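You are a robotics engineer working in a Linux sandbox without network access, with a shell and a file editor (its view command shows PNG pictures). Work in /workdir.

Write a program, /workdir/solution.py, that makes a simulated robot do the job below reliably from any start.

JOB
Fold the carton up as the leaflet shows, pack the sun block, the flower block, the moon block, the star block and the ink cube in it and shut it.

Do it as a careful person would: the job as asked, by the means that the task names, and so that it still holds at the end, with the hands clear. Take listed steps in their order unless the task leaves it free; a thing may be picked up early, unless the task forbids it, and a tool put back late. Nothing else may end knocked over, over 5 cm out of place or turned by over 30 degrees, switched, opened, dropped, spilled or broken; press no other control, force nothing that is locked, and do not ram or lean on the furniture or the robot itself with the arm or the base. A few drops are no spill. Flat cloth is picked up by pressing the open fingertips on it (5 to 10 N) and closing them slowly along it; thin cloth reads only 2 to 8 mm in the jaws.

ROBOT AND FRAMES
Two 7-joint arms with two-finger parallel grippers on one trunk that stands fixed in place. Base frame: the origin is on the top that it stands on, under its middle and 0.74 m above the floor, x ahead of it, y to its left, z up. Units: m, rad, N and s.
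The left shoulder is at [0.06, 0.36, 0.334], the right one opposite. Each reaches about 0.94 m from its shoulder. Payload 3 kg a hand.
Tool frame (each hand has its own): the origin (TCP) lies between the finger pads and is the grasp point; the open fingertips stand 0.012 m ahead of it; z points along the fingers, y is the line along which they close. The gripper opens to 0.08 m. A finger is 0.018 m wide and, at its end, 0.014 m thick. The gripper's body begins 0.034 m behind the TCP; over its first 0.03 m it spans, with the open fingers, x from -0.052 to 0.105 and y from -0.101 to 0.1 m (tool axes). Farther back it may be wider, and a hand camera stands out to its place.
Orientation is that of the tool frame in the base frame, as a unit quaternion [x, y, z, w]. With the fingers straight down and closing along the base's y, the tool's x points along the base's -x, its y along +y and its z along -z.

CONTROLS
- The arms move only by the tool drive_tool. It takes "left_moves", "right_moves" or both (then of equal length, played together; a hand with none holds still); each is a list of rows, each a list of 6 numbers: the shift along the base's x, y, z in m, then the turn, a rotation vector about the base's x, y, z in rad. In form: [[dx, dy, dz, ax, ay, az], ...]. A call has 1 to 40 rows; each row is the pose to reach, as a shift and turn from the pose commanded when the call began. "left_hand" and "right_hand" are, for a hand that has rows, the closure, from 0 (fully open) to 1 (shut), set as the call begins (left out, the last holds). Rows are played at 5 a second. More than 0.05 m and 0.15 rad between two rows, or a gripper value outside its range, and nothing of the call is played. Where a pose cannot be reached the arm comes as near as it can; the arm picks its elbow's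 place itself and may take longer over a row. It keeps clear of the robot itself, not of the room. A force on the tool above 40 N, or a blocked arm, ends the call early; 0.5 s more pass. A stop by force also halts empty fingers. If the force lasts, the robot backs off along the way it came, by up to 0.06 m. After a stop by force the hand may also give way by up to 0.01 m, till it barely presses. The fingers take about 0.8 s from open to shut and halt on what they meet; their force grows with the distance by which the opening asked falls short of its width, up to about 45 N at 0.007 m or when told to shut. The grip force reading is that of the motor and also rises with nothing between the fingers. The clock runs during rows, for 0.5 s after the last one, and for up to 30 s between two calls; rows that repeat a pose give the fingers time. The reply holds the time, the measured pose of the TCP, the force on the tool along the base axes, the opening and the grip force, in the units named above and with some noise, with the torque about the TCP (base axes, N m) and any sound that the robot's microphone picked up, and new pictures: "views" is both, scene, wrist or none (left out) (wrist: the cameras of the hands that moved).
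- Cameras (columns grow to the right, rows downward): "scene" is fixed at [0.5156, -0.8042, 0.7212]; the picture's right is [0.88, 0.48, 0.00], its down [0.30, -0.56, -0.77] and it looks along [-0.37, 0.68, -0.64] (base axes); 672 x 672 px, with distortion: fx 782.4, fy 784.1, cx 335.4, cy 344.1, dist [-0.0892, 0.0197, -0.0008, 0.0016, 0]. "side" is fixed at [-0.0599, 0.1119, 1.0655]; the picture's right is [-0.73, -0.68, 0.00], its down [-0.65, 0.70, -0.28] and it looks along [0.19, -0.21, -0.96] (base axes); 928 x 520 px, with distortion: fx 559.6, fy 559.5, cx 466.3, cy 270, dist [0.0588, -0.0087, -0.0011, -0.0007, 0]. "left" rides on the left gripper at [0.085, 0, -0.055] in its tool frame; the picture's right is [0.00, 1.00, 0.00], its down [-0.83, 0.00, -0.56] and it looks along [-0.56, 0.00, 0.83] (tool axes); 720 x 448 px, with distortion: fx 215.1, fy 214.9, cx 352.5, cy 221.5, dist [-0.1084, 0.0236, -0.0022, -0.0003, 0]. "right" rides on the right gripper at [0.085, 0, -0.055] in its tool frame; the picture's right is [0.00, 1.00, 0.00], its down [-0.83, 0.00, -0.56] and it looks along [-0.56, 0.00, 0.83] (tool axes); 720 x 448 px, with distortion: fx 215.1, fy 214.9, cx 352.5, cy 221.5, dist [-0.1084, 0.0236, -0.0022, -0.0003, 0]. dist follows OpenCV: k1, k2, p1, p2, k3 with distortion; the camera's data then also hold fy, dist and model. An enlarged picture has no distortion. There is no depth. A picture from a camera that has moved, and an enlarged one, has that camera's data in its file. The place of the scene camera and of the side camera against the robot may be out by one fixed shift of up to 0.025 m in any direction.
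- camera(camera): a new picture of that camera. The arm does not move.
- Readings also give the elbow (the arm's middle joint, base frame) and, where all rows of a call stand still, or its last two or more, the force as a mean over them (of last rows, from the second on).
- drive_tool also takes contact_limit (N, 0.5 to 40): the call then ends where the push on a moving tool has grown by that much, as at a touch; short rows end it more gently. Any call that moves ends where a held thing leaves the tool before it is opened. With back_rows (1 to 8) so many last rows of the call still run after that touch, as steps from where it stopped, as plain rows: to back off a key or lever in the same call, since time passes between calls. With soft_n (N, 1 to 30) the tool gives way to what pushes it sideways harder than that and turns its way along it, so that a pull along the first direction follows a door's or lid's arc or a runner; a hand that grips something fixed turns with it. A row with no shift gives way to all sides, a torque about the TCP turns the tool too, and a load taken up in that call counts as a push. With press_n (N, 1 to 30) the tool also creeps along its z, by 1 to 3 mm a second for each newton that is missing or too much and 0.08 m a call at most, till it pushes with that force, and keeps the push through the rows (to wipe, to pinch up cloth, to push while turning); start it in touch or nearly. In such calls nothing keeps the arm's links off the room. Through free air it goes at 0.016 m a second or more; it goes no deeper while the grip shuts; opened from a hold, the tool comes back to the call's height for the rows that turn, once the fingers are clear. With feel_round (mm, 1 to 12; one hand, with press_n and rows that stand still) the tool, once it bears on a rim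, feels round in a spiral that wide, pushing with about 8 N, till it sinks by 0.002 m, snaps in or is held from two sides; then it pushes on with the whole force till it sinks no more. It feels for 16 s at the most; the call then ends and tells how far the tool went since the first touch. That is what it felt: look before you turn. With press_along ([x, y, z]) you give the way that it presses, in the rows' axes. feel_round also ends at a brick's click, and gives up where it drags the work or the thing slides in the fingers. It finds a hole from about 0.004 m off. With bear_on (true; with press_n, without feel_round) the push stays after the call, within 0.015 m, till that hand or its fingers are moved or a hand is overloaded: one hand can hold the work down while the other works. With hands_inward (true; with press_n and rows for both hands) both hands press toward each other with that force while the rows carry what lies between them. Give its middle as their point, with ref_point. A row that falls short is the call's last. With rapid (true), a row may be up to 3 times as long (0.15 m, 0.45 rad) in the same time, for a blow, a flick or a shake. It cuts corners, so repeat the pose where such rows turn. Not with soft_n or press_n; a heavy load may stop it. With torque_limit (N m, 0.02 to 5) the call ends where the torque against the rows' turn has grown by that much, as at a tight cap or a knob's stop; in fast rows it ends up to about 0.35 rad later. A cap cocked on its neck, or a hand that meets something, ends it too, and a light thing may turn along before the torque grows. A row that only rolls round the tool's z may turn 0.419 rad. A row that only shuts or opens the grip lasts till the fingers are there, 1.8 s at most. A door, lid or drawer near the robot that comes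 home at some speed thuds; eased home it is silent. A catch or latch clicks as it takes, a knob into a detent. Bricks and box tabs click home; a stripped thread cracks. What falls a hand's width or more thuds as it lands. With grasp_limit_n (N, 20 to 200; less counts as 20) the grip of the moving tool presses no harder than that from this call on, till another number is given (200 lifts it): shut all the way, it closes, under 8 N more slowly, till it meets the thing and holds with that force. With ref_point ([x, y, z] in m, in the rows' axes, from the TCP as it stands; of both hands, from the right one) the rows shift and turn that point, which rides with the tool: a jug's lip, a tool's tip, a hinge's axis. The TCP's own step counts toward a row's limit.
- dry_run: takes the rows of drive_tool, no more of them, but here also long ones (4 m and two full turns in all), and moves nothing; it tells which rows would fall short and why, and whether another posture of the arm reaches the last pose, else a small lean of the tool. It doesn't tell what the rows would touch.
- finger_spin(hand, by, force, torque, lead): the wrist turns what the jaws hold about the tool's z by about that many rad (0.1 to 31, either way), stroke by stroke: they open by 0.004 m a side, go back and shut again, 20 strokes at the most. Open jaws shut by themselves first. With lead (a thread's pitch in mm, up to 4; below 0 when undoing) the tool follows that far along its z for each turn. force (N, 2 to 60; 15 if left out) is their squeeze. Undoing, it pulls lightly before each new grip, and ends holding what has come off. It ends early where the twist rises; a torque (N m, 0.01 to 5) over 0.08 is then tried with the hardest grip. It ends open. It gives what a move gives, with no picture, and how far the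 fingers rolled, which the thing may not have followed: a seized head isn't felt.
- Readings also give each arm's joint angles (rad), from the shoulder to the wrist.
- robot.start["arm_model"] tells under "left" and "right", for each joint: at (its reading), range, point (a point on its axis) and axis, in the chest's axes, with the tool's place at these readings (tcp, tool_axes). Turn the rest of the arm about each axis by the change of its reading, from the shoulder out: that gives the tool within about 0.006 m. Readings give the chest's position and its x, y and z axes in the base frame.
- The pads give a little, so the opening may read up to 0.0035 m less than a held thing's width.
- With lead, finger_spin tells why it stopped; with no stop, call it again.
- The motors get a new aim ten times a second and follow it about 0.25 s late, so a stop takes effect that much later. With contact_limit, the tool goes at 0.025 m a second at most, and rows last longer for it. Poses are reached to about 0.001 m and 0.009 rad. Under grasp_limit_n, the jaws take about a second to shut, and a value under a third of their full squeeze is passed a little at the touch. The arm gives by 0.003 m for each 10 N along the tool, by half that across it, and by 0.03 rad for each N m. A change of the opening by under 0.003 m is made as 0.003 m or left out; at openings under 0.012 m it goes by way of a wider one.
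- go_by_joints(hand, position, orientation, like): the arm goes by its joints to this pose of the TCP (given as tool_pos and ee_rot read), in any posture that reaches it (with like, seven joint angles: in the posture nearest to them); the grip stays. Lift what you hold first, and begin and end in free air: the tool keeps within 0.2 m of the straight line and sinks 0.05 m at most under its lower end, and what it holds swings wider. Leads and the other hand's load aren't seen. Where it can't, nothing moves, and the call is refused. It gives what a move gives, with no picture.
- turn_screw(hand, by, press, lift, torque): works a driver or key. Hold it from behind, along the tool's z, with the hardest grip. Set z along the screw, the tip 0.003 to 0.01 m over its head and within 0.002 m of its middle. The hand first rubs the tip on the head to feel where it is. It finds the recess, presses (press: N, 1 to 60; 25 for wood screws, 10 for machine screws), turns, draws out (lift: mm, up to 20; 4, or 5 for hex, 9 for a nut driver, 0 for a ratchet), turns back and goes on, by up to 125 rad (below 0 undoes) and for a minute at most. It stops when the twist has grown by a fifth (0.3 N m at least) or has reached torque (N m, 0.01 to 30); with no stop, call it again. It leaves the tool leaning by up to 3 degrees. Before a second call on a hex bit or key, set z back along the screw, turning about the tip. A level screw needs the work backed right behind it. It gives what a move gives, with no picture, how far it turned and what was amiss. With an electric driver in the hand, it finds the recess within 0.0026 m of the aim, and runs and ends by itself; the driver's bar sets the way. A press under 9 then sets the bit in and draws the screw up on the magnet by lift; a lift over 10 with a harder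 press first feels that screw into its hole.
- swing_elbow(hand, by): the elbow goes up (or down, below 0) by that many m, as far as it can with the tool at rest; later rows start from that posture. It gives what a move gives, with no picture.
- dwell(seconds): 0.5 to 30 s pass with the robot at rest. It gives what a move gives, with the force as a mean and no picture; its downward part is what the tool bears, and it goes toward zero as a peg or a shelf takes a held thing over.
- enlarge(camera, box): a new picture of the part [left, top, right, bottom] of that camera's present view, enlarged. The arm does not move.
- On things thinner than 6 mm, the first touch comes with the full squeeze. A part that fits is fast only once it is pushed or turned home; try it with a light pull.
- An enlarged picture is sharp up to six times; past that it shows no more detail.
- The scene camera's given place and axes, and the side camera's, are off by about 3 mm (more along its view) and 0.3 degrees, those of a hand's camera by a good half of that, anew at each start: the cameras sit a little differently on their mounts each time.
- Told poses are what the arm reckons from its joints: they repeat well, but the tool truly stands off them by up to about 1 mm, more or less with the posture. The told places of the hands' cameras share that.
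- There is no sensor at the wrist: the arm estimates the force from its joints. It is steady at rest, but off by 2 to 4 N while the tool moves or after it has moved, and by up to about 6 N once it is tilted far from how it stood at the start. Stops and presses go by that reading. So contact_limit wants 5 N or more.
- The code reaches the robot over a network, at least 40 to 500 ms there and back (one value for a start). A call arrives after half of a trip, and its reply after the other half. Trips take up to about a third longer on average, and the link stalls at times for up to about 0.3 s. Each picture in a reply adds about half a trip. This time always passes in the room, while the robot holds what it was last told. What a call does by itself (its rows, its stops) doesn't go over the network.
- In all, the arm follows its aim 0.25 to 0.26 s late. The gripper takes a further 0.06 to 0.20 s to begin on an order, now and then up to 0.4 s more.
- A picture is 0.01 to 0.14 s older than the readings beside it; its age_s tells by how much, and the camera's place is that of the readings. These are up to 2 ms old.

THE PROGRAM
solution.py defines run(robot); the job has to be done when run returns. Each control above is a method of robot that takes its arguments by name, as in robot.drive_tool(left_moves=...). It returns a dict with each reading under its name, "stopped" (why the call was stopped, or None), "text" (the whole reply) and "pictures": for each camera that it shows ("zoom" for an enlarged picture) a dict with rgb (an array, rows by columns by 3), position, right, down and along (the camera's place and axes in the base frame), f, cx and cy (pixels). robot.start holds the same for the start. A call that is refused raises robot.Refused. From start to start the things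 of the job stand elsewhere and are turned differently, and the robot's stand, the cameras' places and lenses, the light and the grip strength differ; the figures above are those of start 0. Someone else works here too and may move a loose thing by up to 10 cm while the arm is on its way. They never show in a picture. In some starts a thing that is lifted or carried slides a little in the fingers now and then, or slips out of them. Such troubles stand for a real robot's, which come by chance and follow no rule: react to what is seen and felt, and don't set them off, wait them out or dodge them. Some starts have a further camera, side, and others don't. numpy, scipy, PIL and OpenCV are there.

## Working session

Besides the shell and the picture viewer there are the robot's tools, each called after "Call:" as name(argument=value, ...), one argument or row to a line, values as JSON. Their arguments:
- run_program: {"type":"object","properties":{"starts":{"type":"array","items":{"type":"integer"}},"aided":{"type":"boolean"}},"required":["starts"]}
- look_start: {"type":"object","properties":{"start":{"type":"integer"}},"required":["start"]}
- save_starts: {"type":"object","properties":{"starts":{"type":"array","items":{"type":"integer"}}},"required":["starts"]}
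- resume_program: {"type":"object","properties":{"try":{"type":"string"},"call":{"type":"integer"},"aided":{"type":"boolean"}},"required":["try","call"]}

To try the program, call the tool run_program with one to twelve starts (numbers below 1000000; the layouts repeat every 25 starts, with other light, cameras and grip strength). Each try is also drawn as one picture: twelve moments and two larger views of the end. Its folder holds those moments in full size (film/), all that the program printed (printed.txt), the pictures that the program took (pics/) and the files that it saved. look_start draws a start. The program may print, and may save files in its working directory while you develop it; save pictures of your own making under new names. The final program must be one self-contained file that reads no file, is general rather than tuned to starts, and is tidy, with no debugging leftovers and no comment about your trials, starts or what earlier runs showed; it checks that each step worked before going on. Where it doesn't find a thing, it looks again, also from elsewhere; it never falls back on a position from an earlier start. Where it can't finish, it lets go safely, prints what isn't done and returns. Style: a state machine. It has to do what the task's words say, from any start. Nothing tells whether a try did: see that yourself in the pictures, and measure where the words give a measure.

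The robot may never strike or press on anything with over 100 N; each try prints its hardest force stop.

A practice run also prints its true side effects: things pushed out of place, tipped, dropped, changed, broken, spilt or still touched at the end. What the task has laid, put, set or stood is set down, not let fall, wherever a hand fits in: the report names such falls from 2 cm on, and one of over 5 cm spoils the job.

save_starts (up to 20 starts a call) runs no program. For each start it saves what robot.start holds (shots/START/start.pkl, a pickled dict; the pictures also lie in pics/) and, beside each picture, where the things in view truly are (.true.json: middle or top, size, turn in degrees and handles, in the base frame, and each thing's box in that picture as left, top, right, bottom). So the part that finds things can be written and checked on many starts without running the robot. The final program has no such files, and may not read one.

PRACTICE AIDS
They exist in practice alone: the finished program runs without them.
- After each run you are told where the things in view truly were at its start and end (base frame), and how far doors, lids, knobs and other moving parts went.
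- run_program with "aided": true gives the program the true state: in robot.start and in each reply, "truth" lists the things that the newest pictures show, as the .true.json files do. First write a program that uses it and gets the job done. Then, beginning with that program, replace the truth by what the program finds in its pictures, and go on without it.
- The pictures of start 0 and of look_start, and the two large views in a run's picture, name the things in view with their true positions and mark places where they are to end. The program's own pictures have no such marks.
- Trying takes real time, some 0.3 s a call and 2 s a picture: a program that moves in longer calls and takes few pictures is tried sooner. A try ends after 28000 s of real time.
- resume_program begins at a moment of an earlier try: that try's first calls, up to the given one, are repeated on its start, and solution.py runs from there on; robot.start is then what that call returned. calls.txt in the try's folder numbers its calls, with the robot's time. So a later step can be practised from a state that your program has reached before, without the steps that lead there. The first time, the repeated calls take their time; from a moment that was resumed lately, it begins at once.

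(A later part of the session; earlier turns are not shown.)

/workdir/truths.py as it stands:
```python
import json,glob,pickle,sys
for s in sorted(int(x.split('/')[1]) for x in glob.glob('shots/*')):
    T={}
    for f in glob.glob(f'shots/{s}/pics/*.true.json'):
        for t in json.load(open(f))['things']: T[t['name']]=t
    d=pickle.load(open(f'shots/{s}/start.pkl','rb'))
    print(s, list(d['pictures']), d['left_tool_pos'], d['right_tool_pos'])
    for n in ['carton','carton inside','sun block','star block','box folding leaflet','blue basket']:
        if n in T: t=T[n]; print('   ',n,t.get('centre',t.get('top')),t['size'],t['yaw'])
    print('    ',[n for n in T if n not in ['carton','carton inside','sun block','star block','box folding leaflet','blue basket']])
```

View /workdir/v/m.png

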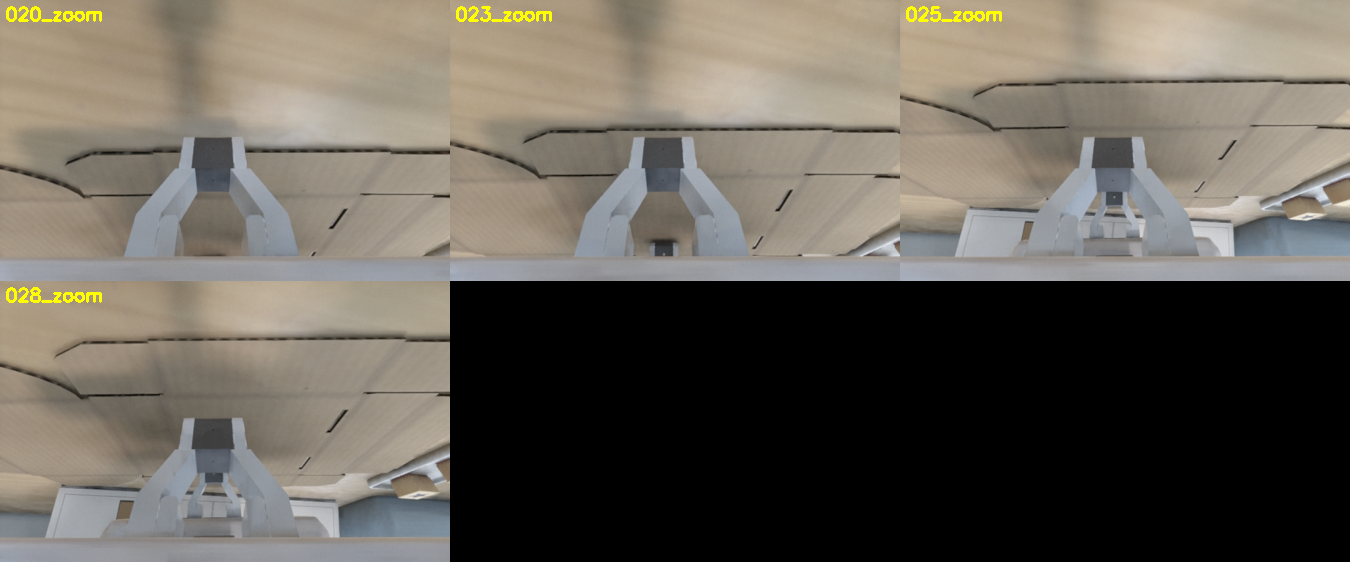

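```bash
cd /workdir; ls; ls runs | tail -5; cat dev/lib0.py; cat dev/e4.py; cat runs/014_start20/log.txt | head -60
```

```text
dev
mont.py
parts.py
pics
r1.py
rect.py
runs
shots
solution.py
start0
truths.py
v
010_start20
011_start20
012_start20
013_start20
014_start20
import numpy as np, cv2, pickle, time
from scipy.spatial.transform import Rotation as Rot
np.set_printoptions(precision=4,suppress=True,linewidth=200)
_log=open('log.txt','w')
def print(*a):
    _log.write(' '.join(map(str,a))+'\n'); _log.flush()
def unit(v):
    v=np.asarray(v,float); return v/np.linalg.norm(v)
def rot(axis,deg): return Rot.from_rotvec(unit(axis)*np.radians(deg)).as_matrix()
def frame(z,x):
    z=unit(z); x=unit(np.asarray(x,float)-z*(z@x)); return np.c_[x,np.cross(z,x),z]
UP=np.array([0,0,1.])
def down(az,lean=0,lean_az=None):
    "fingers down, camera toward azimuth az; the body leans by lean deg toward azimuth lean_az"
    a=np.radians(az); R=frame([0,0,-1],[np.cos(a),np.sin(a),0])
    if lean:
        b=np.radians(az if lean_az is None else lean_az)
        R=rot([-np.sin(b),np.cos(b),0],lean)@R
    return R
def project(c,P):
    d=np.asarray(P)-np.array(c['position']); z=d@np.array(c['along']); x=d@np.array(c['right'])/z; y=d@np.array(c['down'])/z
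    if 'dist' in c:
        k1,k2,p1,p2,k3=c['dist']; r2=x*x+y*y; g=1+k1*r2+k2*r2**2+k3*r2**3
        x,y=x*g+2*p1*x*y+p2*(r2+2*x*x), y*g+p1*(r2+2*y*y)+2*p2*x*y
    return c['cx']+c['f']*x, c['cy']+c.get('fy',c['f'])*y
class Bot:
    def __init__(s,robot):
        s.r=robot; s.last=robot.start; s.cmd={}; s.T={}; s.pics=dict(robot.start.get('pictures',{})); s.note(robot.start); s.n=0
        for h in ('left','right'): s.sync(h)
    def note(s,o):
        if 'left_tool_pos' in o: s.last=o
        for t in o.get('truth',[]) or []: s.T[t['name']]=t
        if o.get('pictures'): s.fresh=[t['name'] for t in o.get('truth',[])]
        s.pics.update(o.get('pictures',{}) or {})
    def pose(s,h): return np.array(s.last[h+'_tool_pos']),Rot.from_quat(s.last[h+'_ee_rot']).as_matrix()
    def force(s,h): return np.array(s.last[h+'_wrist_force'])
    def sync(s,h): s.cmd[h]=s.pose(h)
    def show(s,tag='',hs=('left','right')):
        o=s.last
        print(f"[{tag}] #{getattr(s.r,'_n',0)} t={o['t']}", 'STOP '+str(o['stopped'])[:110] if o['stopped'] else '')
        for h in hs:
            p,R=s.pose(h); cp,cR=s.cmd[h]
            print(f"   {h[0]} p={p} err={np.round((p-cp)*1000,1)} {np.degrees(Rot.from_matrix(R@cR.T).magnitude()):.1f}deg F={o[h+'_wrist_force']} op={o[h+'_opening']} g={o[h+'_grasp_force']} q={np.round(o[h+'_joint angles'],2)}")
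        ex=[l for l in o['text'].split('\n') if not l.startswith(('t:','left_','right_','chest','pictures','stopped','left joints allow','right joints allow'))]
        if ex: print('   ',ex)
    def go(s,left=None,right=None,step=0.03,turn=0.13,hold=0,grip=None,tag='',**kw):
        ways={h:(w if isinstance(w,list) else [w]) for h,w in (('left',left),('right',right)) if w is not None}
        m=max(len(w) for w in ways.values())
        for h in ways: ways[h]=[s.cmd[h]]+ways[h]+[ways[h][-1]]*(m-len(ways[h]))
        path={h:[] for h in ways}
        for i in range(m):
            n=1
            for h,w in ways.items():
                n=max(n,np.linalg.norm(w[i+1][0]-w[i][0])/step,Rot.from_matrix(w[i+1][1]@w[i][1].T).magnitude()/turn)
            n=int(np.ceil(n-1e-6))
            for h,w in ways.items():
                rv=Rot.from_matrix(w[i+1][1]@w[i][1].T).as_rotvec()
                for k in range(1,n+1):
                    path[h].append((w[i][0]+(w[i+1][0]-w[i][0])*k/n,Rot.from_rotvec(rv*k/n).as_matrix()@w[i][1]))
        for h in path: path[h]+=[path[h][-1]]*hold
        N=len(next(iter(path.values())))
        for a in range(0,N,40):
            args=dict(kw)
            if a+40<N: args.pop('views',None)
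            for h in path:
                p0,R0=s.cmd[h]
                args[h+'_moves']=[[*map(float,p-p0),*map(float,Rot.from_matrix(R@R0.T).as_rotvec())] for p,R in path[h][a:a+40]]
                if grip and h in grip: args[h+'_hand']=float(grip[h])
            o=s.r.drive_tool(**args); s.note(o); s.n+=1
            for h in path: s.cmd[h]=path[h][a:a+40][-1]
            if 'out of reach' in o['text']:
                s.show(tag,list(path)); s.cam('scene'); raise SystemExit
            if o['stopped'] or 'press_n' in kw or 'soft_n' in kw:
                if o['stopped']: s.show(tag,list(path))
                for h in path: s.sync(h)
                if o['stopped']: return o
        s.show(tag,list(path))
        return o
    def by(s,h,d,**kw):
        p,R=s.cmd[h]; return s.go(**{h:(p+np.array(d,float),R)},**kw)
    def joints(s,h,p,R,like=None):
        kw={} if like is None else {'like':[float(x) for x in like]}
        o=s.r.go_by_joints(hand=h,position=[float(x) for x in p],orientation=[float(x) for x in Rot.from_matrix(R).as_quat()],**kw); s.note(o); s.cmd[h]=(np.array(p,float),R); s.show('joints')
    def cam(s,c):
        o=s.r.camera(camera=c); s.note(o); return o['pictures'][c]
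    def zoom(s,cam,p,w):
        c=s.pics[cam]; u,v=project(c,p); r=w*c['f']/((np.array(p)-c['position'])@c['along'])
        H,W=c['rgb'].shape[:2]
        box=[int(max(0,u-r*W/H)),int(max(0,v-r)),int(min(W,u+r*W/H)),int(min(H,v+r))]
        o=s.r.enlarge(camera=cam,box=box); s.note(o); s.fresh=[t['name'] for t in o.get('truth',[])]; return o['pictures']['zoom']
    def carton(s):
        c=s.T['carton']; print('   carton',c['centre'],c['yaw'],c['tilt'],{''.join(w[0] for w in n[7:].split()):t['now'] for n,t in s.T.items() if n.startswith('carton ') and abs(t.get('now',0))>0.5 and n in s.fresh})
        o=np.array(c['centre']); o[2]=0; return o,rot(UP,c['yaw'])
def run(robot):
    b=Bot(robot)
    o=np.array([0.2443,-0.093,0]); C=rot(UP,-165)
    W=lambda u,v,z: o+C@np.array([u,v,z])
    RL=down(195,0); RH=down(15,10)
    b.go(left=[(W(0.145,0,0.1),RL)],grip={'left':1})
    b.go(left=(np.array([0.12,0.0,0.2]),RL),right=(np.array([0.36,-0.2,0.36]),down(290)),grip={'right':1})
    b.go(right=(W(-0.06,0,0.3),RH))
    b.joints('right',W(-0.06,0,0.08),RH,like=[-0.7,1.4,1.23,2.53,-1.57,1.25,-1.69])
    b.go(right=(W(-0.06,0,0.02),RH),left=[(W(0.145,0,0.1),RL),(W(0.145,0,0.02),RL)])
    b.go(right=(W(-0.06,0,0.012),RH),left=(W(0.145,0,0.0138),RL),step=0.002,hold=1,tag='hold')
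    def rep(): b.note(robot.enlarge(camera='left',box=[160,150,560,399])); b.carton()
    def P(dn,z,lean=0): 
        R=down(195,lean); return (W(0.1303+dn,0,0.001+z)+R@[0.0088,0,-0.0128],R)
    b.go(left=[P(0.002,0),P(0,0),P(-0.0015,0)],hold=1,tag='edge')
    def A(t,lean=0): return P(-0.002-t*0.00002-0.0485*(1-np.cos(np.radians(t))),0.0485*np.sin(np.radians(t)),lean)
    b.go(left=[A(t) for t in (1,2,4,6,9,12,15)],hold=1,tag='up'); rep()
    b.go(left=[A(t) for t in range(18,31,3)],hold=1,tag='30'); rep()
    b.go(left=[A(t,(t-30)/3) for t in range(33,61,3)],hold=1,tag='60'); rep()
    def Q(th,h,lean=10):
        t=np.radians(th); return P(-0.0485+(h-0.0015)/np.tan(t)+0.0015/np.sin(t),h,lean)
    b.go(left=[Q(90,0.04)],step=0.004,hold=1,tag='90'); rep()
    b.go(left=[P(0.01,0.04,10)],step=0.01,hold=1,tag='release'); rep()
    robot.dwell(seconds=5); rep()
[] #2 t=12.4 
   l p=[ 0.1046 -0.1301  0.1002] err=[0.4 0.4 0.2] 0.6deg F=[1.1, -0.9, -1.9] op=0.0 g=23.5 q=[ 0.98  0.3   0.46  2.42 -0.32  0.47  1.97]
[] #3 t=16.8 
   l p=[0.1203 0.0004 0.1997] err=[ 0.3  0.4 -0.3] 0.6deg F=[0.0, -1.4, -0.3] op=0.0 g=23.2 q=[ 0.92 -0.37  0.53  2.8   0.28  0.69  1.47]
   r p=[ 0.3592 -0.2007  0.3595] err=[-0.8 -0.7 -0.5] 0.3deg F=[0.8, 0.0, 1.0] op=0.0 g=30.9 q=[ 0.72 -0.7  -0.2   2.63 -0.15  1.2  -1.3 ]
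[] #4 t=19.9 
   r p=[ 0.3017 -0.0786  0.2994] err=[-0.6 -1.1 -0.6] 0.2deg F=[1.8, -0.9, 0.8] op=0.0 g=30.5 q=[ 1.24 -0.46 -0.4   2.57 -0.08  1.14 -2.48]
[joints] #5 t=22.8 STOP stopped (right hand): the force on the tool passed its limit at 40 N (the readings are from after the stop); t
   l p=[0.1204 0.0003 0.1997] err=[ 0.4  0.3 -0.3] 0.6deg F=[-0.5, -1.1, -0.6] op=0.0 g=23.5 q=[ 0.92 -0.37  0.53  2.8   0.28  0.69  1.47]
   r p=[ 0.2925 -0.1948  0.047 ] err=[  -9.8 -117.3  -33. ] 63.1deg F=[2.0, -4.8, 5.1] op=0.0 g=0.0 q=[ 0.06  0.56  0.76  2.48 -0.83  1.37 -2.57]
    ['stops so far: 1, the hardest at 40 N']
[] #6 t=23.9 STOP stopped in row 3 (right hand): the force on the tool passed its limit at 59 N (the readings are from after the
   l p=[ 0.1176 -0.0219  0.1814] err=[ 13.4 108.6 161.4] 0.8deg F=[0.4, -0.8, -0.3] op=0.0 g=23.7 q=[ 0.87 -0.24  0.59  2.75  0.22  0.62  1.53]
   r p=[ 0.2918 -0.1959  0.0412] err=[ -10.5 -118.4   21.2] 60.9deg F=[1.8, -5.1, 6.3] op=0.0 g=0.1 q=[ 0.04  0.54  0.76  2.52 -0.86  1.3  -2.54]
    ['stops so far: 2, the hardest at 59 N']
[hold] #9 t=46.2 
   l p=[ 0.1043 -0.1308  0.0142] err=[ 0.1 -0.3  0.4] 0.1deg F=[-0.5, 0.1, 1.3] op=0.0 g=24.0 q=[ 1.26  0.52  0.17  2.37 -0.3   0.28  1.96]
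   r p=[ 0.303  -0.0788  0.0165] err=[ 0.7 -1.3  4.5] 0.9deg F=[0.5, -9.2, 19.0] op=0.0 g=0.1 q=[-0.13  0.53  0.75  2.61 -0.78  0.43 -2.06]
    ['stops so far: 2, the hardest at 59 N']
[edge] #10 t=47.6 
   l p=[ 0.1105 -0.1287  0.014 ] err=[-0.9 -0.1  0.2] 0.1deg F=[-1.3, -1.7, -0.3] op=0.0 g=23.8 q=[ 1.3   0.51  0.13  2.37 -0.23  0.27  1.9 ]
    ['stops so far: 2, the hardest at 59 N']
[up] #11 t=49.8 
   l p=[ 0.113  -0.128   0.0268] err=[-0.8 -0.   0.4] 0.1deg F=[-0.3, -0.7, -2.6] op=0.0 g=23.6 q=[ 1.33  0.47  0.1   2.39 -0.16  0.29  1.84]
    ['stops so far: 2, the hardest at 59 N']
   carton [0.251, -0.056, 0.002] -165.0 0 {}
[30] #13 t=51.9 
   l p=[ 0.1186 -0.1268  0.0383] err=[-0.1 -0.2  0.3] 0.1deg F=[0.1, -1.0, -0.9] op=0.0 g=23.2 q=[ 1.31  0.44  0.11  2.4  -0.16  0.31  1.82]
    ['stops so far: 2, the hardest at 59 N']
   carton [0.251, -0.056, 0.002] -165.0 0 {}
[60] #15 t=54.9 
   l p=[ 0.1337 -0.1228  0.0541] err=[-0.7 -0.4  0. ] 0.4deg F=[-1.8, -1.1, -1.3] op=0.0 g=23.7 q=[ 1.7   0.4  -0.25  2.4  -0.19  0.39  1.91]
    ['stops so far: 2, the hardest at 59 N']
   carton [0.251, -0.056, 0.002] -165.0 0 {}
[90] #17 t=56.9 
   l p=[ 0.1528 -0.1175  0.0523] err=[-0.5 -0.1  0.2] 0.4deg F=[-0.7, -0.9, -0.4] op=0.0 g=23.7 q=[ 1.67  0.4  -0.26  2.4  -0.19  0.38  1.87]
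    ['stops so far: 2, the hardest at 59 N']
   carton [0.251, -0.056, 0.002] -165.0 0 {}
[release] #19 t=58.3 
   l p=[ 0.1333 -0.123   0.0526] err=[35.   9.1  0.5] 0.5deg F=[0.6, -0.2, -0.9] op=0.0 g=23.4 q=[ 1.7   0.41 -0.24  2.39 -0.19  0.39  1.91]
    ["left hand out of reach, approached as far as the arm can: row 3 (row 3: the arm would meet the robot's body; short by 0.008 m and 0.0 rad)", 'stops so far: 2, the hardest at 59 N']
```

```bash
cd /workdir; cat dev/kin.py; cat mont.py; python3 truths.py | head -40
```

```text
import numpy as np, cv2
from scipy.spatial.transform import Rotation as Rot
np.set_printoptions(precision=3,suppress=True,linewidth=200)
def unit(v):
    v=np.asarray(v,float); return v/np.linalg.norm(v)
def rot(axis,deg): return Rot.from_rotvec(unit(axis)*np.radians(deg)).as_matrix()
def frame(z,x):
    z=unit(z); x=unit(np.asarray(x,float)-z*(z@x)); return np.c_[x,np.cross(z,x),z]
UP=np.array([0,0,1.])
def down(az,lean=0,lean_az=None):
    a=np.radians(az); R=frame([0,0,-1],[np.cos(a),np.sin(a),0])
    if lean:
        b=np.radians(az if lean_az is None else lean_az); R=rot([-np.sin(b),np.cos(b),0],lean)@R
    return R
DH=[(0,0.333,0),(0,0,-90),(0,0.316,90),(0.0825,0,90),(-0.0825,0.384,-90),(0,0,90),(0.088,0,90)]
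LO=np.array([-2.862,-1.728,-2.862,-3.037,-2.862,0.0175,-2.862]); HI=np.array([2.862,1.728,2.862,-0.105,2.862,3.717,2.862])
BASE={'left':np.array([0.06,0.36,0.001]),'right':np.array([0.06,-0.36,0.001])}
def toq(h,j):
    s=-1 if h=='left' else 1
    return np.array([s*j[0],j[1],s*j[2],-j[3],J5*s*j[4],np.pi-j[5],s*j[6]+np.pi/4])
def toj(h,q):
    s=-1 if h=='left' else 1
    return np.array([s*q[0],q[1],s*q[2],-q[3],J5*s*q[4],np.pi-q[5],s*(q[6]-np.pi/4)])
J5=1
_F=[]
for a,d,al in DH:
    c,s=np.cos(np.radians(al)),np.sin(np.radians(al))
    _F.append(np.array([[1,0,0,a],[0,c,-s,-s*d],[0,s,c,c*d],[0,0,0,1.]]))
_T=np.eye(4); _T[:3,:3]=rot(UP,135); _T[2,3]=0.207
def fk(h,q):
    T=np.eye(4); T[:3,3]=BASE[h]; out=[T]
    for i in range(7):
        c,s=np.cos(q[i]),np.sin(q[i])
        T=T@_F[i]@np.array([[c,-s,0,0],[s,c,0,0],[0,0,1,0],[0,0,0,1.]]); out.append(T)
    out.append(T@_T); return out
def rv(R):
    v=np.array([R[2,1]-R[1,2],R[0,2]-R[2,0],R[1,0]-R[0,1]])/2; s=np.linalg.norm(v); c=(np.trace(R)-1)/2
    return v*np.arctan2(s,c)/s if s>1e-9 else v
def jac(F):
    z=np.array([T[:3,2] for T in F[1:8]]); p=np.array([T[:3,3] for T in F[1:8]])
    return np.r_[np.cross(z,F[8][:3,3]-p).T,z.T]
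def ik(h,p,R,q,it=60,lim=True):
    q=q.copy()
    for k in range(it):
        F=fk(h,q); e=np.r_[p-F[8][:3,3],rv(R@F[8][:3,:3].T)]
        if np.linalg.norm(e)<1e-5: return q,True
        J=jac(F); d=J.T@np.linalg.solve(J@J.T+1e-4*np.eye(6),e)
        q=q+d*min(1,0.4/np.abs(d).max())
        if lim: q=np.clip(q,LO,HI)
    return q,np.linalg.norm(e)<1e-3
def cap(a,b,r,r2=None):
    a,b=np.array(a,float),np.array(b,float); n=max(1,int(np.ceil(np.linalg.norm(b-a)/(0.6*r)))); r2=r if r2 is None else r2
    return [[*(a+(b-a)*k/n),r+(r2-r)*k/n] for k in range(n+1)]
def box(x,y,z,r):
    g=[np.linspace(a+r,b-r,max(1,int(np.ceil((b-a-2*r)/r))+1)) if b-a>2*r else [(a+b)/2] for a,b in (x,y,z)]
    return [[i,j,k,r*1.1] for i in g[0] for j in g[1] for k in g[2]]
SPH=[cap((0,0,0.03),(0,0,0.1),0.072,0.062)+cap((-0.1,0.04,0.03),(-0.1,-0.04,0.03),0.055)+cap((-0.05,0.03,0.04),(-0.05,-0.03,0.04),0.055),
 cap((0,0,-0.17),(0,-0.02,-0.09),0.057)+cap((0,-0.02,-0.09),(0,-0.075,0),0.057)+cap((0,-0.075,0),(0,-0.03,0),0.057),
 cap((0,0,0.03),(0,0,0.075),0.057)+cap((0,0,0.075),(0,-0.09,0.02),0.057)+cap((0,-0.09,0.02),(0,-0.17,0),0.057),
 cap((0,0,-0.11),(0.02,0.01,-0.06),0.057)+cap((0.02,0.01,-0.06),(0.0825,0.056,0),0.057),
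 cap((0,0,0.057),(-0.06,0.06,0.015),0.057)+cap((-0.06,0.06,0.015),(-0.0825,0.11,0),0.057)+cap((0,0,0.057),(0,0,0.02),0.057),
 cap((0,0,-0.25),(0,0.01,-0.2),0.057)+cap((0,0.03,-0.18),(0,0.085,-0.09),0.045,0.035)+cap((0,0.085,-0.09),(0,0.08,0),0.035,0.05)+cap((0,0.08,0),(0,0.05,0),0.048),
 cap((0,0,0.008),(0.088,0.01,0),0.05,0.046)+cap((0.088,0.038,0),(0.088,-0.03,0),0.046),
 cap((0,0,0.06),(0,0,0.1),0.045)+cap((0.02,0.02,0.08),(0.045,0.045,0.085),0.026),
 box((-0.022,0.022),(-0.102,0.102),(-0.1,-0.034),0.02)+cap((0,-0.07,-0.1),(0,0.07,-0.1),0.028)+box((-0.054,-0.022),(-0.02,0.02),(-0.09,-0.04),0.015)+[[0.085,0,-0.055,0.022]]+cap((0.085,0,-0.06),(0.03,0,-0.11),0.008)]
SPH=[np.array(s) for s in SPH]
def fingers(w): return np.array(sum([cap((0,s*(w/2+0.007),0.004),(0,s*(w/2+0.015),-0.034),0.009,0.012) for s in (1,-1)],[]))
def spheres(h,q,w=0.0):
    F=fk(h,q); out=[]
    for i,(T,S) in enumerate(zip(F+[F[8]],SPH+[fingers(w)])): out.append(np.c_[S[:,:3]@T[:3,:3].T+T[:3,3],S[:,3],np.full(len(S),i)])
    return np.vstack(out)
MAST=np.array(cap((0,0,0.01),(0,0,0.05),0.048)+cap((-0.09,0.012,0.093),(0.06,0.012,0.093),0.017)+cap((-0.09,-0.012,0.093),(0.06,-0.012,0.093),0.017)+cap((-0.003,0,0.1),(-0.175,0,0.9),0.018))
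def dist(A,B):
    D=np.linalg.norm(A[:,None,:3]-B[None,:,:3],axis=2)-A[:,None,3]-B[None,:,3]
    i,j=np.unravel_index(D.argmin(),D.shape); return D[i,j],i,j
def project(c,P):
    d=np.asarray(P)-np.array(c['position']); z=d@np.array(c['along']); x=d@np.array(c['right'])/z; y=d@np.array(c['down'])/z
    if 'dist' in c:
        k1,k2,p1,p2,k3=c['dist']; r2=x*x+y*y; g=1+k1*r2+k2*r2**2+k3*r2**3
        x,y=x*g+2*p1*x*y+p2*(r2+2*x*x), y*g+p1*(r2+2*y*y)+2*p2*x*y
    return c['cx']+c['f']*x, c['cy']+c.get('fy',c['f'])*y, z

def family(h,p,R,n=14,seed=0):
    "postures along the self-motion that reach the pose (elbow-up ones)"
    az=np.arctan2(*(p-BASE[h])[1::-1]); out=[]
    for q3 in np.linspace(-1.5,1.5,7):
      for q7 in (-2,0.8,2.6):
        q,ok=ik(h,p,R,np.array([az-q3*0.7,0.3,q3,-2.4,0,2.6,q7]),it=40)
        if not ok or any(np.abs(q-x).max()<0.25 for x in out): continue
        out.append(q)
        for sg in (1,-1):
            x=q.copy(); prev=None
            for k in range(60):
                N=np.linalg.svd(jac(fk(h,x)))[2][-1]
                N=N*sg if prev is None else N*np.sign(N@prev); prev=N
                x,ok=ik(h,p,R,x+0.2*N,it=8,lim=False)
                if not ok or (x<LO).any() or (x>HI).any() or any(np.abs(x-y).max()<0.06 for y in out): break
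                out.append(x)
    return out
def leaflet(S,foot=0.31,y0=-0.5,y1=0.1):
    "clearance to a board that leans back 30 deg from x=foot"
    d=(foot-S[:,0])*0.866+S[:,2]*0.5; s=(S[:,0]-foot)*0.5+S[:,2]*0.866
    ds=np.maximum(s-0.306,0); dy=np.maximum(np.maximum(y0-S[:,1],S[:,1]-y1),0)
    out=np.sqrt(np.maximum(d,0)**2+ds**2+dy**2); out=np.where((d<0)&(ds==0)&(dy==0),d,np.where(d<0,np.hypot(ds,dy),out))
    return (out-S[:,3]).min()
def solo(h,q,w=0,foot=0.31):
    S=spheres(h,q,w); L=S[:,4]; o='left' if h=='right' else 'right'
    m=S[L>=2]
    c=dict(mast=dist(m,MAST)[0],own=min(dist(S[L>=6],S[L<=2])[0],dist(S[L==5],S[L<=1])[0]),wrist=dist(S[L>=8],S[L==5])[0]+0.02,leaf=leaflet(m,foot),table=(S[(L>=3)&(L<9),2]-S[(L>=3)&(L<9),3]).min()+0.01,
           lim=min((q-LO).min(),(HI-q).min())*0.2,obase=dist(m,np.array([[*BASE[o][:2],z,0.075] for z in (0.03,0.1,0.17,0.25,0.33)]))[0])
    return S,c
def best(h,p,R,w=0,foot=0.31,top=12):
    r=[(min(c.values()),q,S,c) for q in family(h,p,R) for S,c in [solo(h,q,w,foot)]]
    r.sort(key=lambda x:-x[0]); return r[:top]
def fmt(c): return ' '.join(f'{k}={v*1000:.0f}' for k,v in c.items() if v<0.04)
def pair(L,Rr,foot=0.31,show=True):
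    A=best('left',*L,foot=foot,top=25); B=best('right',*Rr,foot=foot,top=25); res=None
    for a in A:
        for b in B:
            if res and min(a[0],b[0],0.05)<res[0]-0.002: continue
            d,i,j=dist(a[2],b[2]); sc=min(a[0],b[0],d,0.05)+0.05*min(d,0.05)+0.01*(a[0]+b[0])
            if not res or sc>res[0]: res=(sc,d,int(a[2][i,4]),int(b[2][j,4]),a,b)
    if show:
        if res: print(f'  score {res[0]*1000:.0f} arms={res[1]*1000:.0f}(L{res[2]},R{res[3]}) L[{fmt(res[4][3])}] R[{fmt(res[5][3])}]',np.round(toj('left',res[4][1]),2).tolist(),np.round(toj('right',res[5][1]),2).tolist())
        else: print('  none',len(A),len(B))
    return res
import sys,cv2,numpy as np,glob,os
def mont(files,out='v/m.png',cols=3,w=660):
    ims=[]
    for f in files:
        im=cv2.imread(f); im=cv2.resize(im,(w,int(im.shape[0]*w/im.shape[1])),interpolation=cv2.INTER_AREA)
        im=(255*(im/255.)**0.75).astype('u1')
        cv2.putText(im,os.path.basename(f)[:-4],(5,20),0,0.6,(0,255,255),2); ims.append(im)
    rows=[]
    for i in range(0,len(ims),cols):
        r=ims[i:i+cols]; H=max(x.shape[0] for x in r); R=np.zeros((H,w*cols,3),'u1')
        for j,x in enumerate(r): R[:x.shape[0],j*w:(j+1)*w]=x
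        rows.append(R)
    cv2.imwrite(out,np.vstack(rows))
if __name__=='__main__':
    run=sys.argv[1]
    d=sorted(glob.glob('runs/*'),key=os.path.getmtime)[-1] if run=='last' else glob.glob(f'runs/{run}*')[0]
    cols=int(sys.argv[2]); w=int(sys.argv[3]); fs=[]
    for p in sys.argv[4:]: fs+=sorted(glob.glob(f'{d}/pics/*{p}*.png')+glob.glob(f'{d}/*{p}*.png'))
    print(d,len(fs)); mont(fs,cols=cols,w=w)
0 ['scene', 'right', 'left', 'side'] [0.5625, 0.3465, 0.2901] [0.6279, -0.1494, 0.2971]
    carton [0.136, -0.174, 0.002] [0.163, 0.143, 0.003] 165.0
    carton inside [0.136, -0.175, 0.003] [0.136, 0.106] 165.0
    sun block [0.053, 0.096, 0.014] [0.03, 0.03, 0.02] -85.0
    star block [0.296, 0.116, 0.014] [0.03, 0.03, 0.02] -85.0
    box folding leaflet [0.461, -0.238, 0.133] [0.42, 0.193, 0.265] -96.0
    blue basket [0.478, 0.29, 0.04] [0.29, 0.22, 0.08] -90.0
     ['flower block', 'moon block', 'ink cube', 'yellow t-shirt']
1 ['scene', 'right', 'left', 'side'] [0.5571, 0.0542, 0.338] [0.445, -0.5136, 0.3424]
    carton [0.144, 0.151, 0.002] [0.163, 0.143, 0.003] -4.0
    carton inside [0.144, 0.153, 0.003] [0.136, 0.106] -4.0
    sun block [0.251, -0.142, 0.014] [0.03, 0.03, 0.02] 88.0
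    star block [0.007, -0.132, 0.014] [0.03, 0.03, 0.02] 88.0
     ['flower block', 'moon block', 'ink cube', 'desk fan vanes', 'desk fan speed dial', 'desk fan']
2 ['scene', 'right', 'left', 'side'] [0.5481, 0.3888, 0.2407] [0.5797, -0.076, 0.2799]
    carton [0.129, -0.153, 0.002] [0.163, 0.143, 0.003] -179.0
    carton inside [0.129, -0.154, 0.003] [0.136, 0.106] -179.0
    sun block [0.042, 0.113, 0.014] [0.03, 0.03, 0.02] -88.0
    star block [0.286, 0.122, 0.014] [0.03, 0.03, 0.02] -88.0
    box folding leaflet [0.473, -0.155, 0.133] [0.42, 0.193, 0.265] -84.0
    blue basket [0.478, 0.29, 0.04] [0.29, 0.22, 0.08] -90.0
     ['flower block', 'moon block', 'ink cube', 'yellow t-shirt', 'carton left front ear', 'carton left side']
3 ['scene', 'right', 'left', 'side'] [0.5863, 0.3144, 0.3156] [0.6052, -0.115, 0.2946]
    carton [0.146, -0.139, 0.002] [0.163, 0.143, 0.003] 166.0
    carton inside [0.146, -0.141, 0.003] [0.136, 0.106] 166.0
    sun block [0.027, 0.115, 0.014] [0.03, 0.03, 0.02] -92.0
    star block [0.271, 0.108, 0.014] [0.03, 0.03, 0.02] -92.0
    box folding leaflet [0.452, -0.194, 0.133] [0.42, 0.193, 0.265] -101.0
    blue basket [0.478, 0.29, 0.04] [0.29, 0.22, 0.08] -90.0
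     ['flower block', 'moon block', 'ink cube', 'yellow t-shirt', 'carton left front ear']
4 ['scene', 'right', 'left', 'side'] [0.5501, 0.2887, 0.3212] [0.5466, -0.2218, 0.3084]
    carton [0.123, -0.158, 0.002] [0.163, 0.143, 0.003] 151.0
    carton inside [0.122, -0.16, 0.003] [0.136, 0.106] 151.0
    sun block [0.071, 0.113, 0.014] [0.03, 0.03, 0.02] -91.0
    star block [0.315, 0.107, 0.014] [0.03, 0.03, 0.02] -91.0
    box folding leaflet [0.423, -0.196, 0.133] [0.42, 0.193, 0.265] -90.0
    blue basket [0.478, 0.29, 0.04] [0.29, 0.22, 0.08] -90.0
     ['flower block', 'moon block', 'ink cube', 'yellow t-shirt', 'carton left front ear']
5 ['scene', 'right', 'left', 'side'] [0.4815, 0.4041, 0.3362] [0.5294, -0.0428, 0.3278]
    carton [0.183, -0.108, 0.002] [0.163, 0.143, 0.003] -146.0
```

View /workdir/start0/pics/000_scene.png

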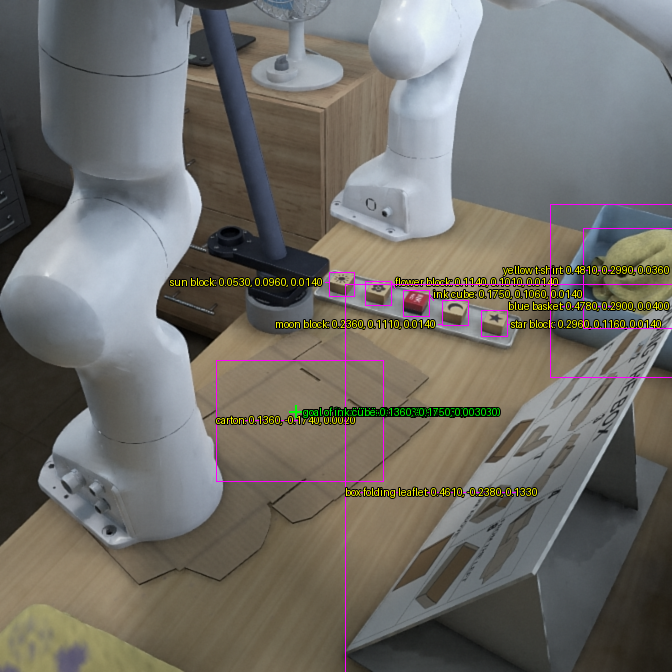

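```bash
cd /workdir; ls runs/014_start20 runs/014_start20/pics v shots/20 shots/20/pics; python3 truths.py | grep -E "^[0-9]|carton \[|leaflet|sun|star" | awk '{printf "%s%s", ($1 ~ /^[0-9]+$/ ? "\n" : " | "), $0}' | sed 's/\[0.163, 0.143, 0.003\]//; s/\[0.03, 0.03, 0.02\]//g; s/\[0.42, 0.193, 0.265\]//; s/  */ /g' | cut -c1-330
```

```text
runs/014_start20:
calls.txt
film
film.png
log.txt
pics
printed.txt
solution.py

runs/014_start20/pics:
020_zoom.json
020_zoom.png
023_zoom.json
023_zoom.png
025_zoom.json
025_zoom.png
028_zoom.json
028_zoom.png
030_scene.json
030_scene.png

shots/20:
pics
start.pkl

shots/20/pics:
000_left.json
000_left.png
000_left.true.json
000_right.json
000_right.png
000_right.true.json
000_scene.json
000_scene.png
000_scene.true.json
000_side.json
000_side.png
000_side.true.json

v:
leaf.png
m.png
rect.png
scenes.png
sides.png

0 ['scene', 'right', 'left', 'side'] [0.5625, 0.3465, 0.2901] [0.6279, -0.1494, 0.2971] | carton [0.136, -0.174, 0.002] 165.0 | sun block [0.053, 0.096, 0.014] -85.0 | star block [0.296, 0.116, 0.014] -85.0 | box folding leaflet [0.461, -0.238, 0.133] -96.0
1 ['scene', 'right', 'left', 'side'] [0.5571, 0.0542, 0.338] [0.445, -0.5136, 0.3424] | carton [0.144, 0.151, 0.002] -4.0 | sun block [0.251, -0.142, 0.014] 88.0 | star block [0.007, -0.132, 0.014] 88.0
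2 ['scene', 'right', 'left', 'side'] [0.5481, 0.3888, 0.2407] [0.5797, -0.076, 0.2799] | carton [0.129, -0.153, 0.002] -179.0 | sun block [0.042, 0.113, 0.014] -88.0 | star block [0.286, 0.122, 0.014] -88.0 | box folding leaflet [0.473, -0.155, 0.133] -84.0
3 ['scene', 'right', 'left', 'side'] [0.5863, 0.3144, 0.3156] [0.6052, -0.115, 0.2946] | carton [0.146, -0.139, 0.002] 166.0 | sun block [0.027, 0.115, 0.014] -92.0 | star block [0.271, 0.108, 0.014] -92.0 | box folding leaflet [0.452, -0.194, 0.133] -101.0
4 ['scene', 'right', 'left', 'side'] [0.5501, 0.2887, 0.3212] [0.5466, -0.2218, 0.3084] | carton [0.123, -0.158, 0.002] 151.0 | sun block [0.071, 0.113, 0.014] -91.0 | star block [0.315, 0.107, 0.014] -91.0 | box folding leaflet [0.423, -0.196, 0.133] -90.0
5 ['scene', 'right', 'left', 'side'] [0.4815, 0.4041, 0.3362] [0.5294, -0.0428, 0.3278] | carton [0.183, -0.108, 0.002] -146.0 | sun block [0.022, 0.133, 0.014] -85.0 | star block [0.265, 0.156, 0.014] -85.0 | box folding leaflet [0.51, -0.051, 0.133] -89.0
6 ['scene', 'right', 'left', 'side'] [0.6247, 0.2931, 0.3353] [0.6484, -0.1972, 0.2523] | carton [0.137, -0.119, 0.002] 174.0 | sun block [0.069, 0.113, 0.014] -94.0 | star block [0.312, 0.095, 0.014] -94.0 | box folding leaflet [0.421, -0.248, 0.133] -88.0
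7 ['scene', 'right', 'left', 'side'] [0.519, 0.4262, 0.2345] [0.5934, -0.1835, 0.329] | carton [0.107, -0.188, 0.002] 162.0 | sun block [0.035, 0.104, 0.014] -85.0 | star block [0.278, 0.125, 0.014] -85.0 | box folding leaflet [0.401, -0.256, 0.133] -91.0
8 ['scene', 'right', 'left', 'side'] [0.4861, 0.3924, 0.2853] [0.6429, -0.1683, 0.2406] | carton [0.13, -0.146, 0.002] 172.0 | sun block [0.043, 0.131, 0.014] -87.0 | star block [0.287, 0.145, 0.014] -87.0 | box folding leaflet [0.4, -0.226, 0.133] -95.0
9 ['scene', 'right', 'left', 'side'] [0.5087, 0.4382, 0.2953] [0.6279, -0.0411, 0.3355] | carton [0.191, -0.113, 0.002] 148.0 | sun block [0.041, 0.165, 0.014] -97.0 | star block [0.283, 0.134, 0.014] -97.0 | box folding leaflet [0.497, -0.111, 0.133] -99.0
10 ['scene', 'right', 'left', 'side'] [0.4378, 0.3604, 0.3321] [0.6057, -0.0887, 0.2872] | carton [0.162, -0.109, 0.002] -173.0 | sun block [0.059, 0.13, 0.014] -87.0 | star block [0.303, 0.143, 0.014] -87.0 | box folding leaflet [0.496, -0.122, 0.133] -83.0
11 ['scene', 'right', 'left', 'side'] [0.5271, 0.2898, 0.2762] [0.5872, -0.1653, 0.2838] | carton [0.138, -0.196, 0.002] -176.0 | sun block [0.025, 0.113, 0.014] -90.0 | star block [0.269, 0.113, 0.014] -90.0 | box folding leaflet [0.445, -0.177, 0.133] -81.0
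12 ['scene', 'right', 'left', 'side'] [0.4926, 0.3461, 0.3157] [0.6793, -0.0397, 0.2445] | carton [0.19, -0.155, 0.002] 172.0 | sun block [0.049, 0.151, 0.014] -95.0 | star block [0.292, 0.128, 0.014] -95.0 | box folding leaflet [0.5, -0.056, 0.133] -84.0
13 ['scene', 'right', 'left', 'side'] [0.5131, 0.4339, 0.2672] [0.6215, -0.0742, 0.2739] | carton [0.116, -0.143, 0.002] 170.0 | sun block [0.062, 0.093, 0.014] -85.0 | star block [0.304, 0.116, 0.014] -85.0 | box folding leaflet [0.414, -0.175, 0.133] -91.0
14 ['scene', 'right', 'left', 'side'] [0.5311, 0.4116, 0.2451] [0.5981, -0.1305, 0.2922] | carton [0.207, -0.119, 0.002] 167.0 | sun block [0.071, 0.15, 0.014] -101.0 | star block [0.311, 0.103, 0.014] -101.0 | box folding leaflet [0.519, -0.086, 0.133] -91.0
15 ['scene', 'right', 'left', 'side'] [0.4986, 0.3953, 0.3407] [0.598, 0.0109, 0.2327] | carton [0.161, -0.119, 0.002] -171.0 | sun block [0.032, 0.123, 0.014] -87.0 | star block [0.276, 0.138, 0.014] -87.0 | box folding leaflet [0.524, -0.063, 0.133] -91.0
16 ['scene', 'right', 'left', 'side'] [0.4389, 0.4686, 0.3423] [0.4857, 0.006, 0.2914] | carton [0.134, -0.138, 0.002] -179.0 | sun block [0.021, 0.169, 0.014] -104.0 | star block [0.258, 0.11, 0.014] -104.0 | box folding leaflet [0.423, -0.174, 0.133] -96.0
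17 ['scene', 'right', 'left', 'side'] [0.5297, 0.1697, 0.2963] [0.5087, -0.256, 0.3339] | carton [0.15, -0.178, 0.002] 169.0 | sun block [0.007, 0.101, 0.014] -88.0 | star block [0.251, 0.107, 0.014] -88.0 | box folding leaflet [0.453, -0.193, 0.133] -78.0
18 ['scene', 'right', 'left', 'side'] [0.5557, 0.4233, 0.304] [0.5976, -0.0541, 0.2776] | carton [0.158, -0.137, 0.002] 147.0 | sun block [0.033, 0.158, 0.014] -96.0 | star block [0.276, 0.132, 0.014] -96.0 | box folding leaflet [0.419, -0.222, 0.133] -96.0
19 ['scene', 'right', 'left', 'side'] [0.5188, 0.4271, 0.3262] [0.5594, -0.0399, 0.3204] | carton [0.179, -0.134, 0.002] 173.0 | sun block [0.048, 0.152, 0.014] -92.0 | star block [0.292, 0.143, 0.014] -92.0 | box folding leaflet [0.514, -0.087, 0.133] -89.0
20 ['scene', 'right', 'left', 'side'] [0.3658, 0.4089, 0.301] [0.6185, 0.0413, 0.2786] | carton [0.244, -0.093, 0.002] -165.0 | sun block [0.041, 0.163, 0.014] -95.0 | star block [0.284, 0.144, 0.014] -95.0 | box folding leaflet [0.515, -0.046, 0.133] -88.0
21 ['scene', 'right', 'left', 'side'] [0.4811, 0.2965, 0.3057] [0.6806, -0.1362, 0.25] | carton [0.152, -0.149, 0.002] 166.0 | sun block [0.023, 0.11, 0.014] -82.0 | star block [0.265, 0.145, 0.014] -82.0 | box folding leaflet [0.432, -0.184, 0.133] -102.0
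22 ['scene', 'right', 'left', 'side'] [0.6238, 0.2525, 0.2442] [0.6062, -0.2833, 0.2769] | carton [0.179, -0.177, 0.002] -152.0 | sun block [0.042, 0.123, 0.014] -96.0 | star block [0.284, 0.099, 0.014] -96.0 | box folding leaflet [0.482, -0.206, 0.133] -79.0
23 ['scene', 'right', 'left', 'side'] [0.5038, 0.4594, 0.3324] [0.4049, -0.0694, 0.2336] | carton [0.167, -0.091, 0.002] 160.0 | sun block [0.045, 0.144, 0.014] -91.0 | star block [0.289, 0.138, 0.014] -91.0 | box folding leaflet [0.462, -0.05, 0.133] -87.0
24 ['scene', 'right', 'left', 'side'] [0.5795, 0.0237, 0.2401] [0.4482, -0.3694, 0.2981] | carton [0.169, 0.13, 0.002] 15.0 | sun block [0.24, -0.138, 0.014] 96.0 | star block [-0.003, -0.161, 0.014] 96.0
25 ['scene', 'right', 'left', 'side'] [0.4835, 0.3311, 0.2775] [0.5154, -0.1751, 0.3127] | carton [0.136, -0.174, 0.002] 165.0 | sun block [0.053, 0.096, 0.014] -85.0 | star block [0.296, 0.116, 0.014] -85.0 | box folding leaflet [0.461, -0.238, 0.133] -96.0
26 ['scene', 'right', 'left', 'side'] [0.6011, 0.0464, 0.3014] [0.513, -0.4344, 0.2497] | carton [0.144, 0.151, 0.002] -4.0 | sun block [0.251, -0.142, 0.014] 88.0 | star block [0.007, -0.132, 0.014] 88.0
50 ['scene', 'right', 'left', 'side'] [0.5209, 0.3549, 0.2924] [0.6373, -0.2048, 0.3231] | carton [0.136, -0.174, 0.002] 165.0 | sun block [0.053, 0.096, 0.014] -85.0 | star block [0.296, 0.116, 0.014] -85.0 | box folding leaflet [0.461, -0.238, 0.133] -96.0
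```

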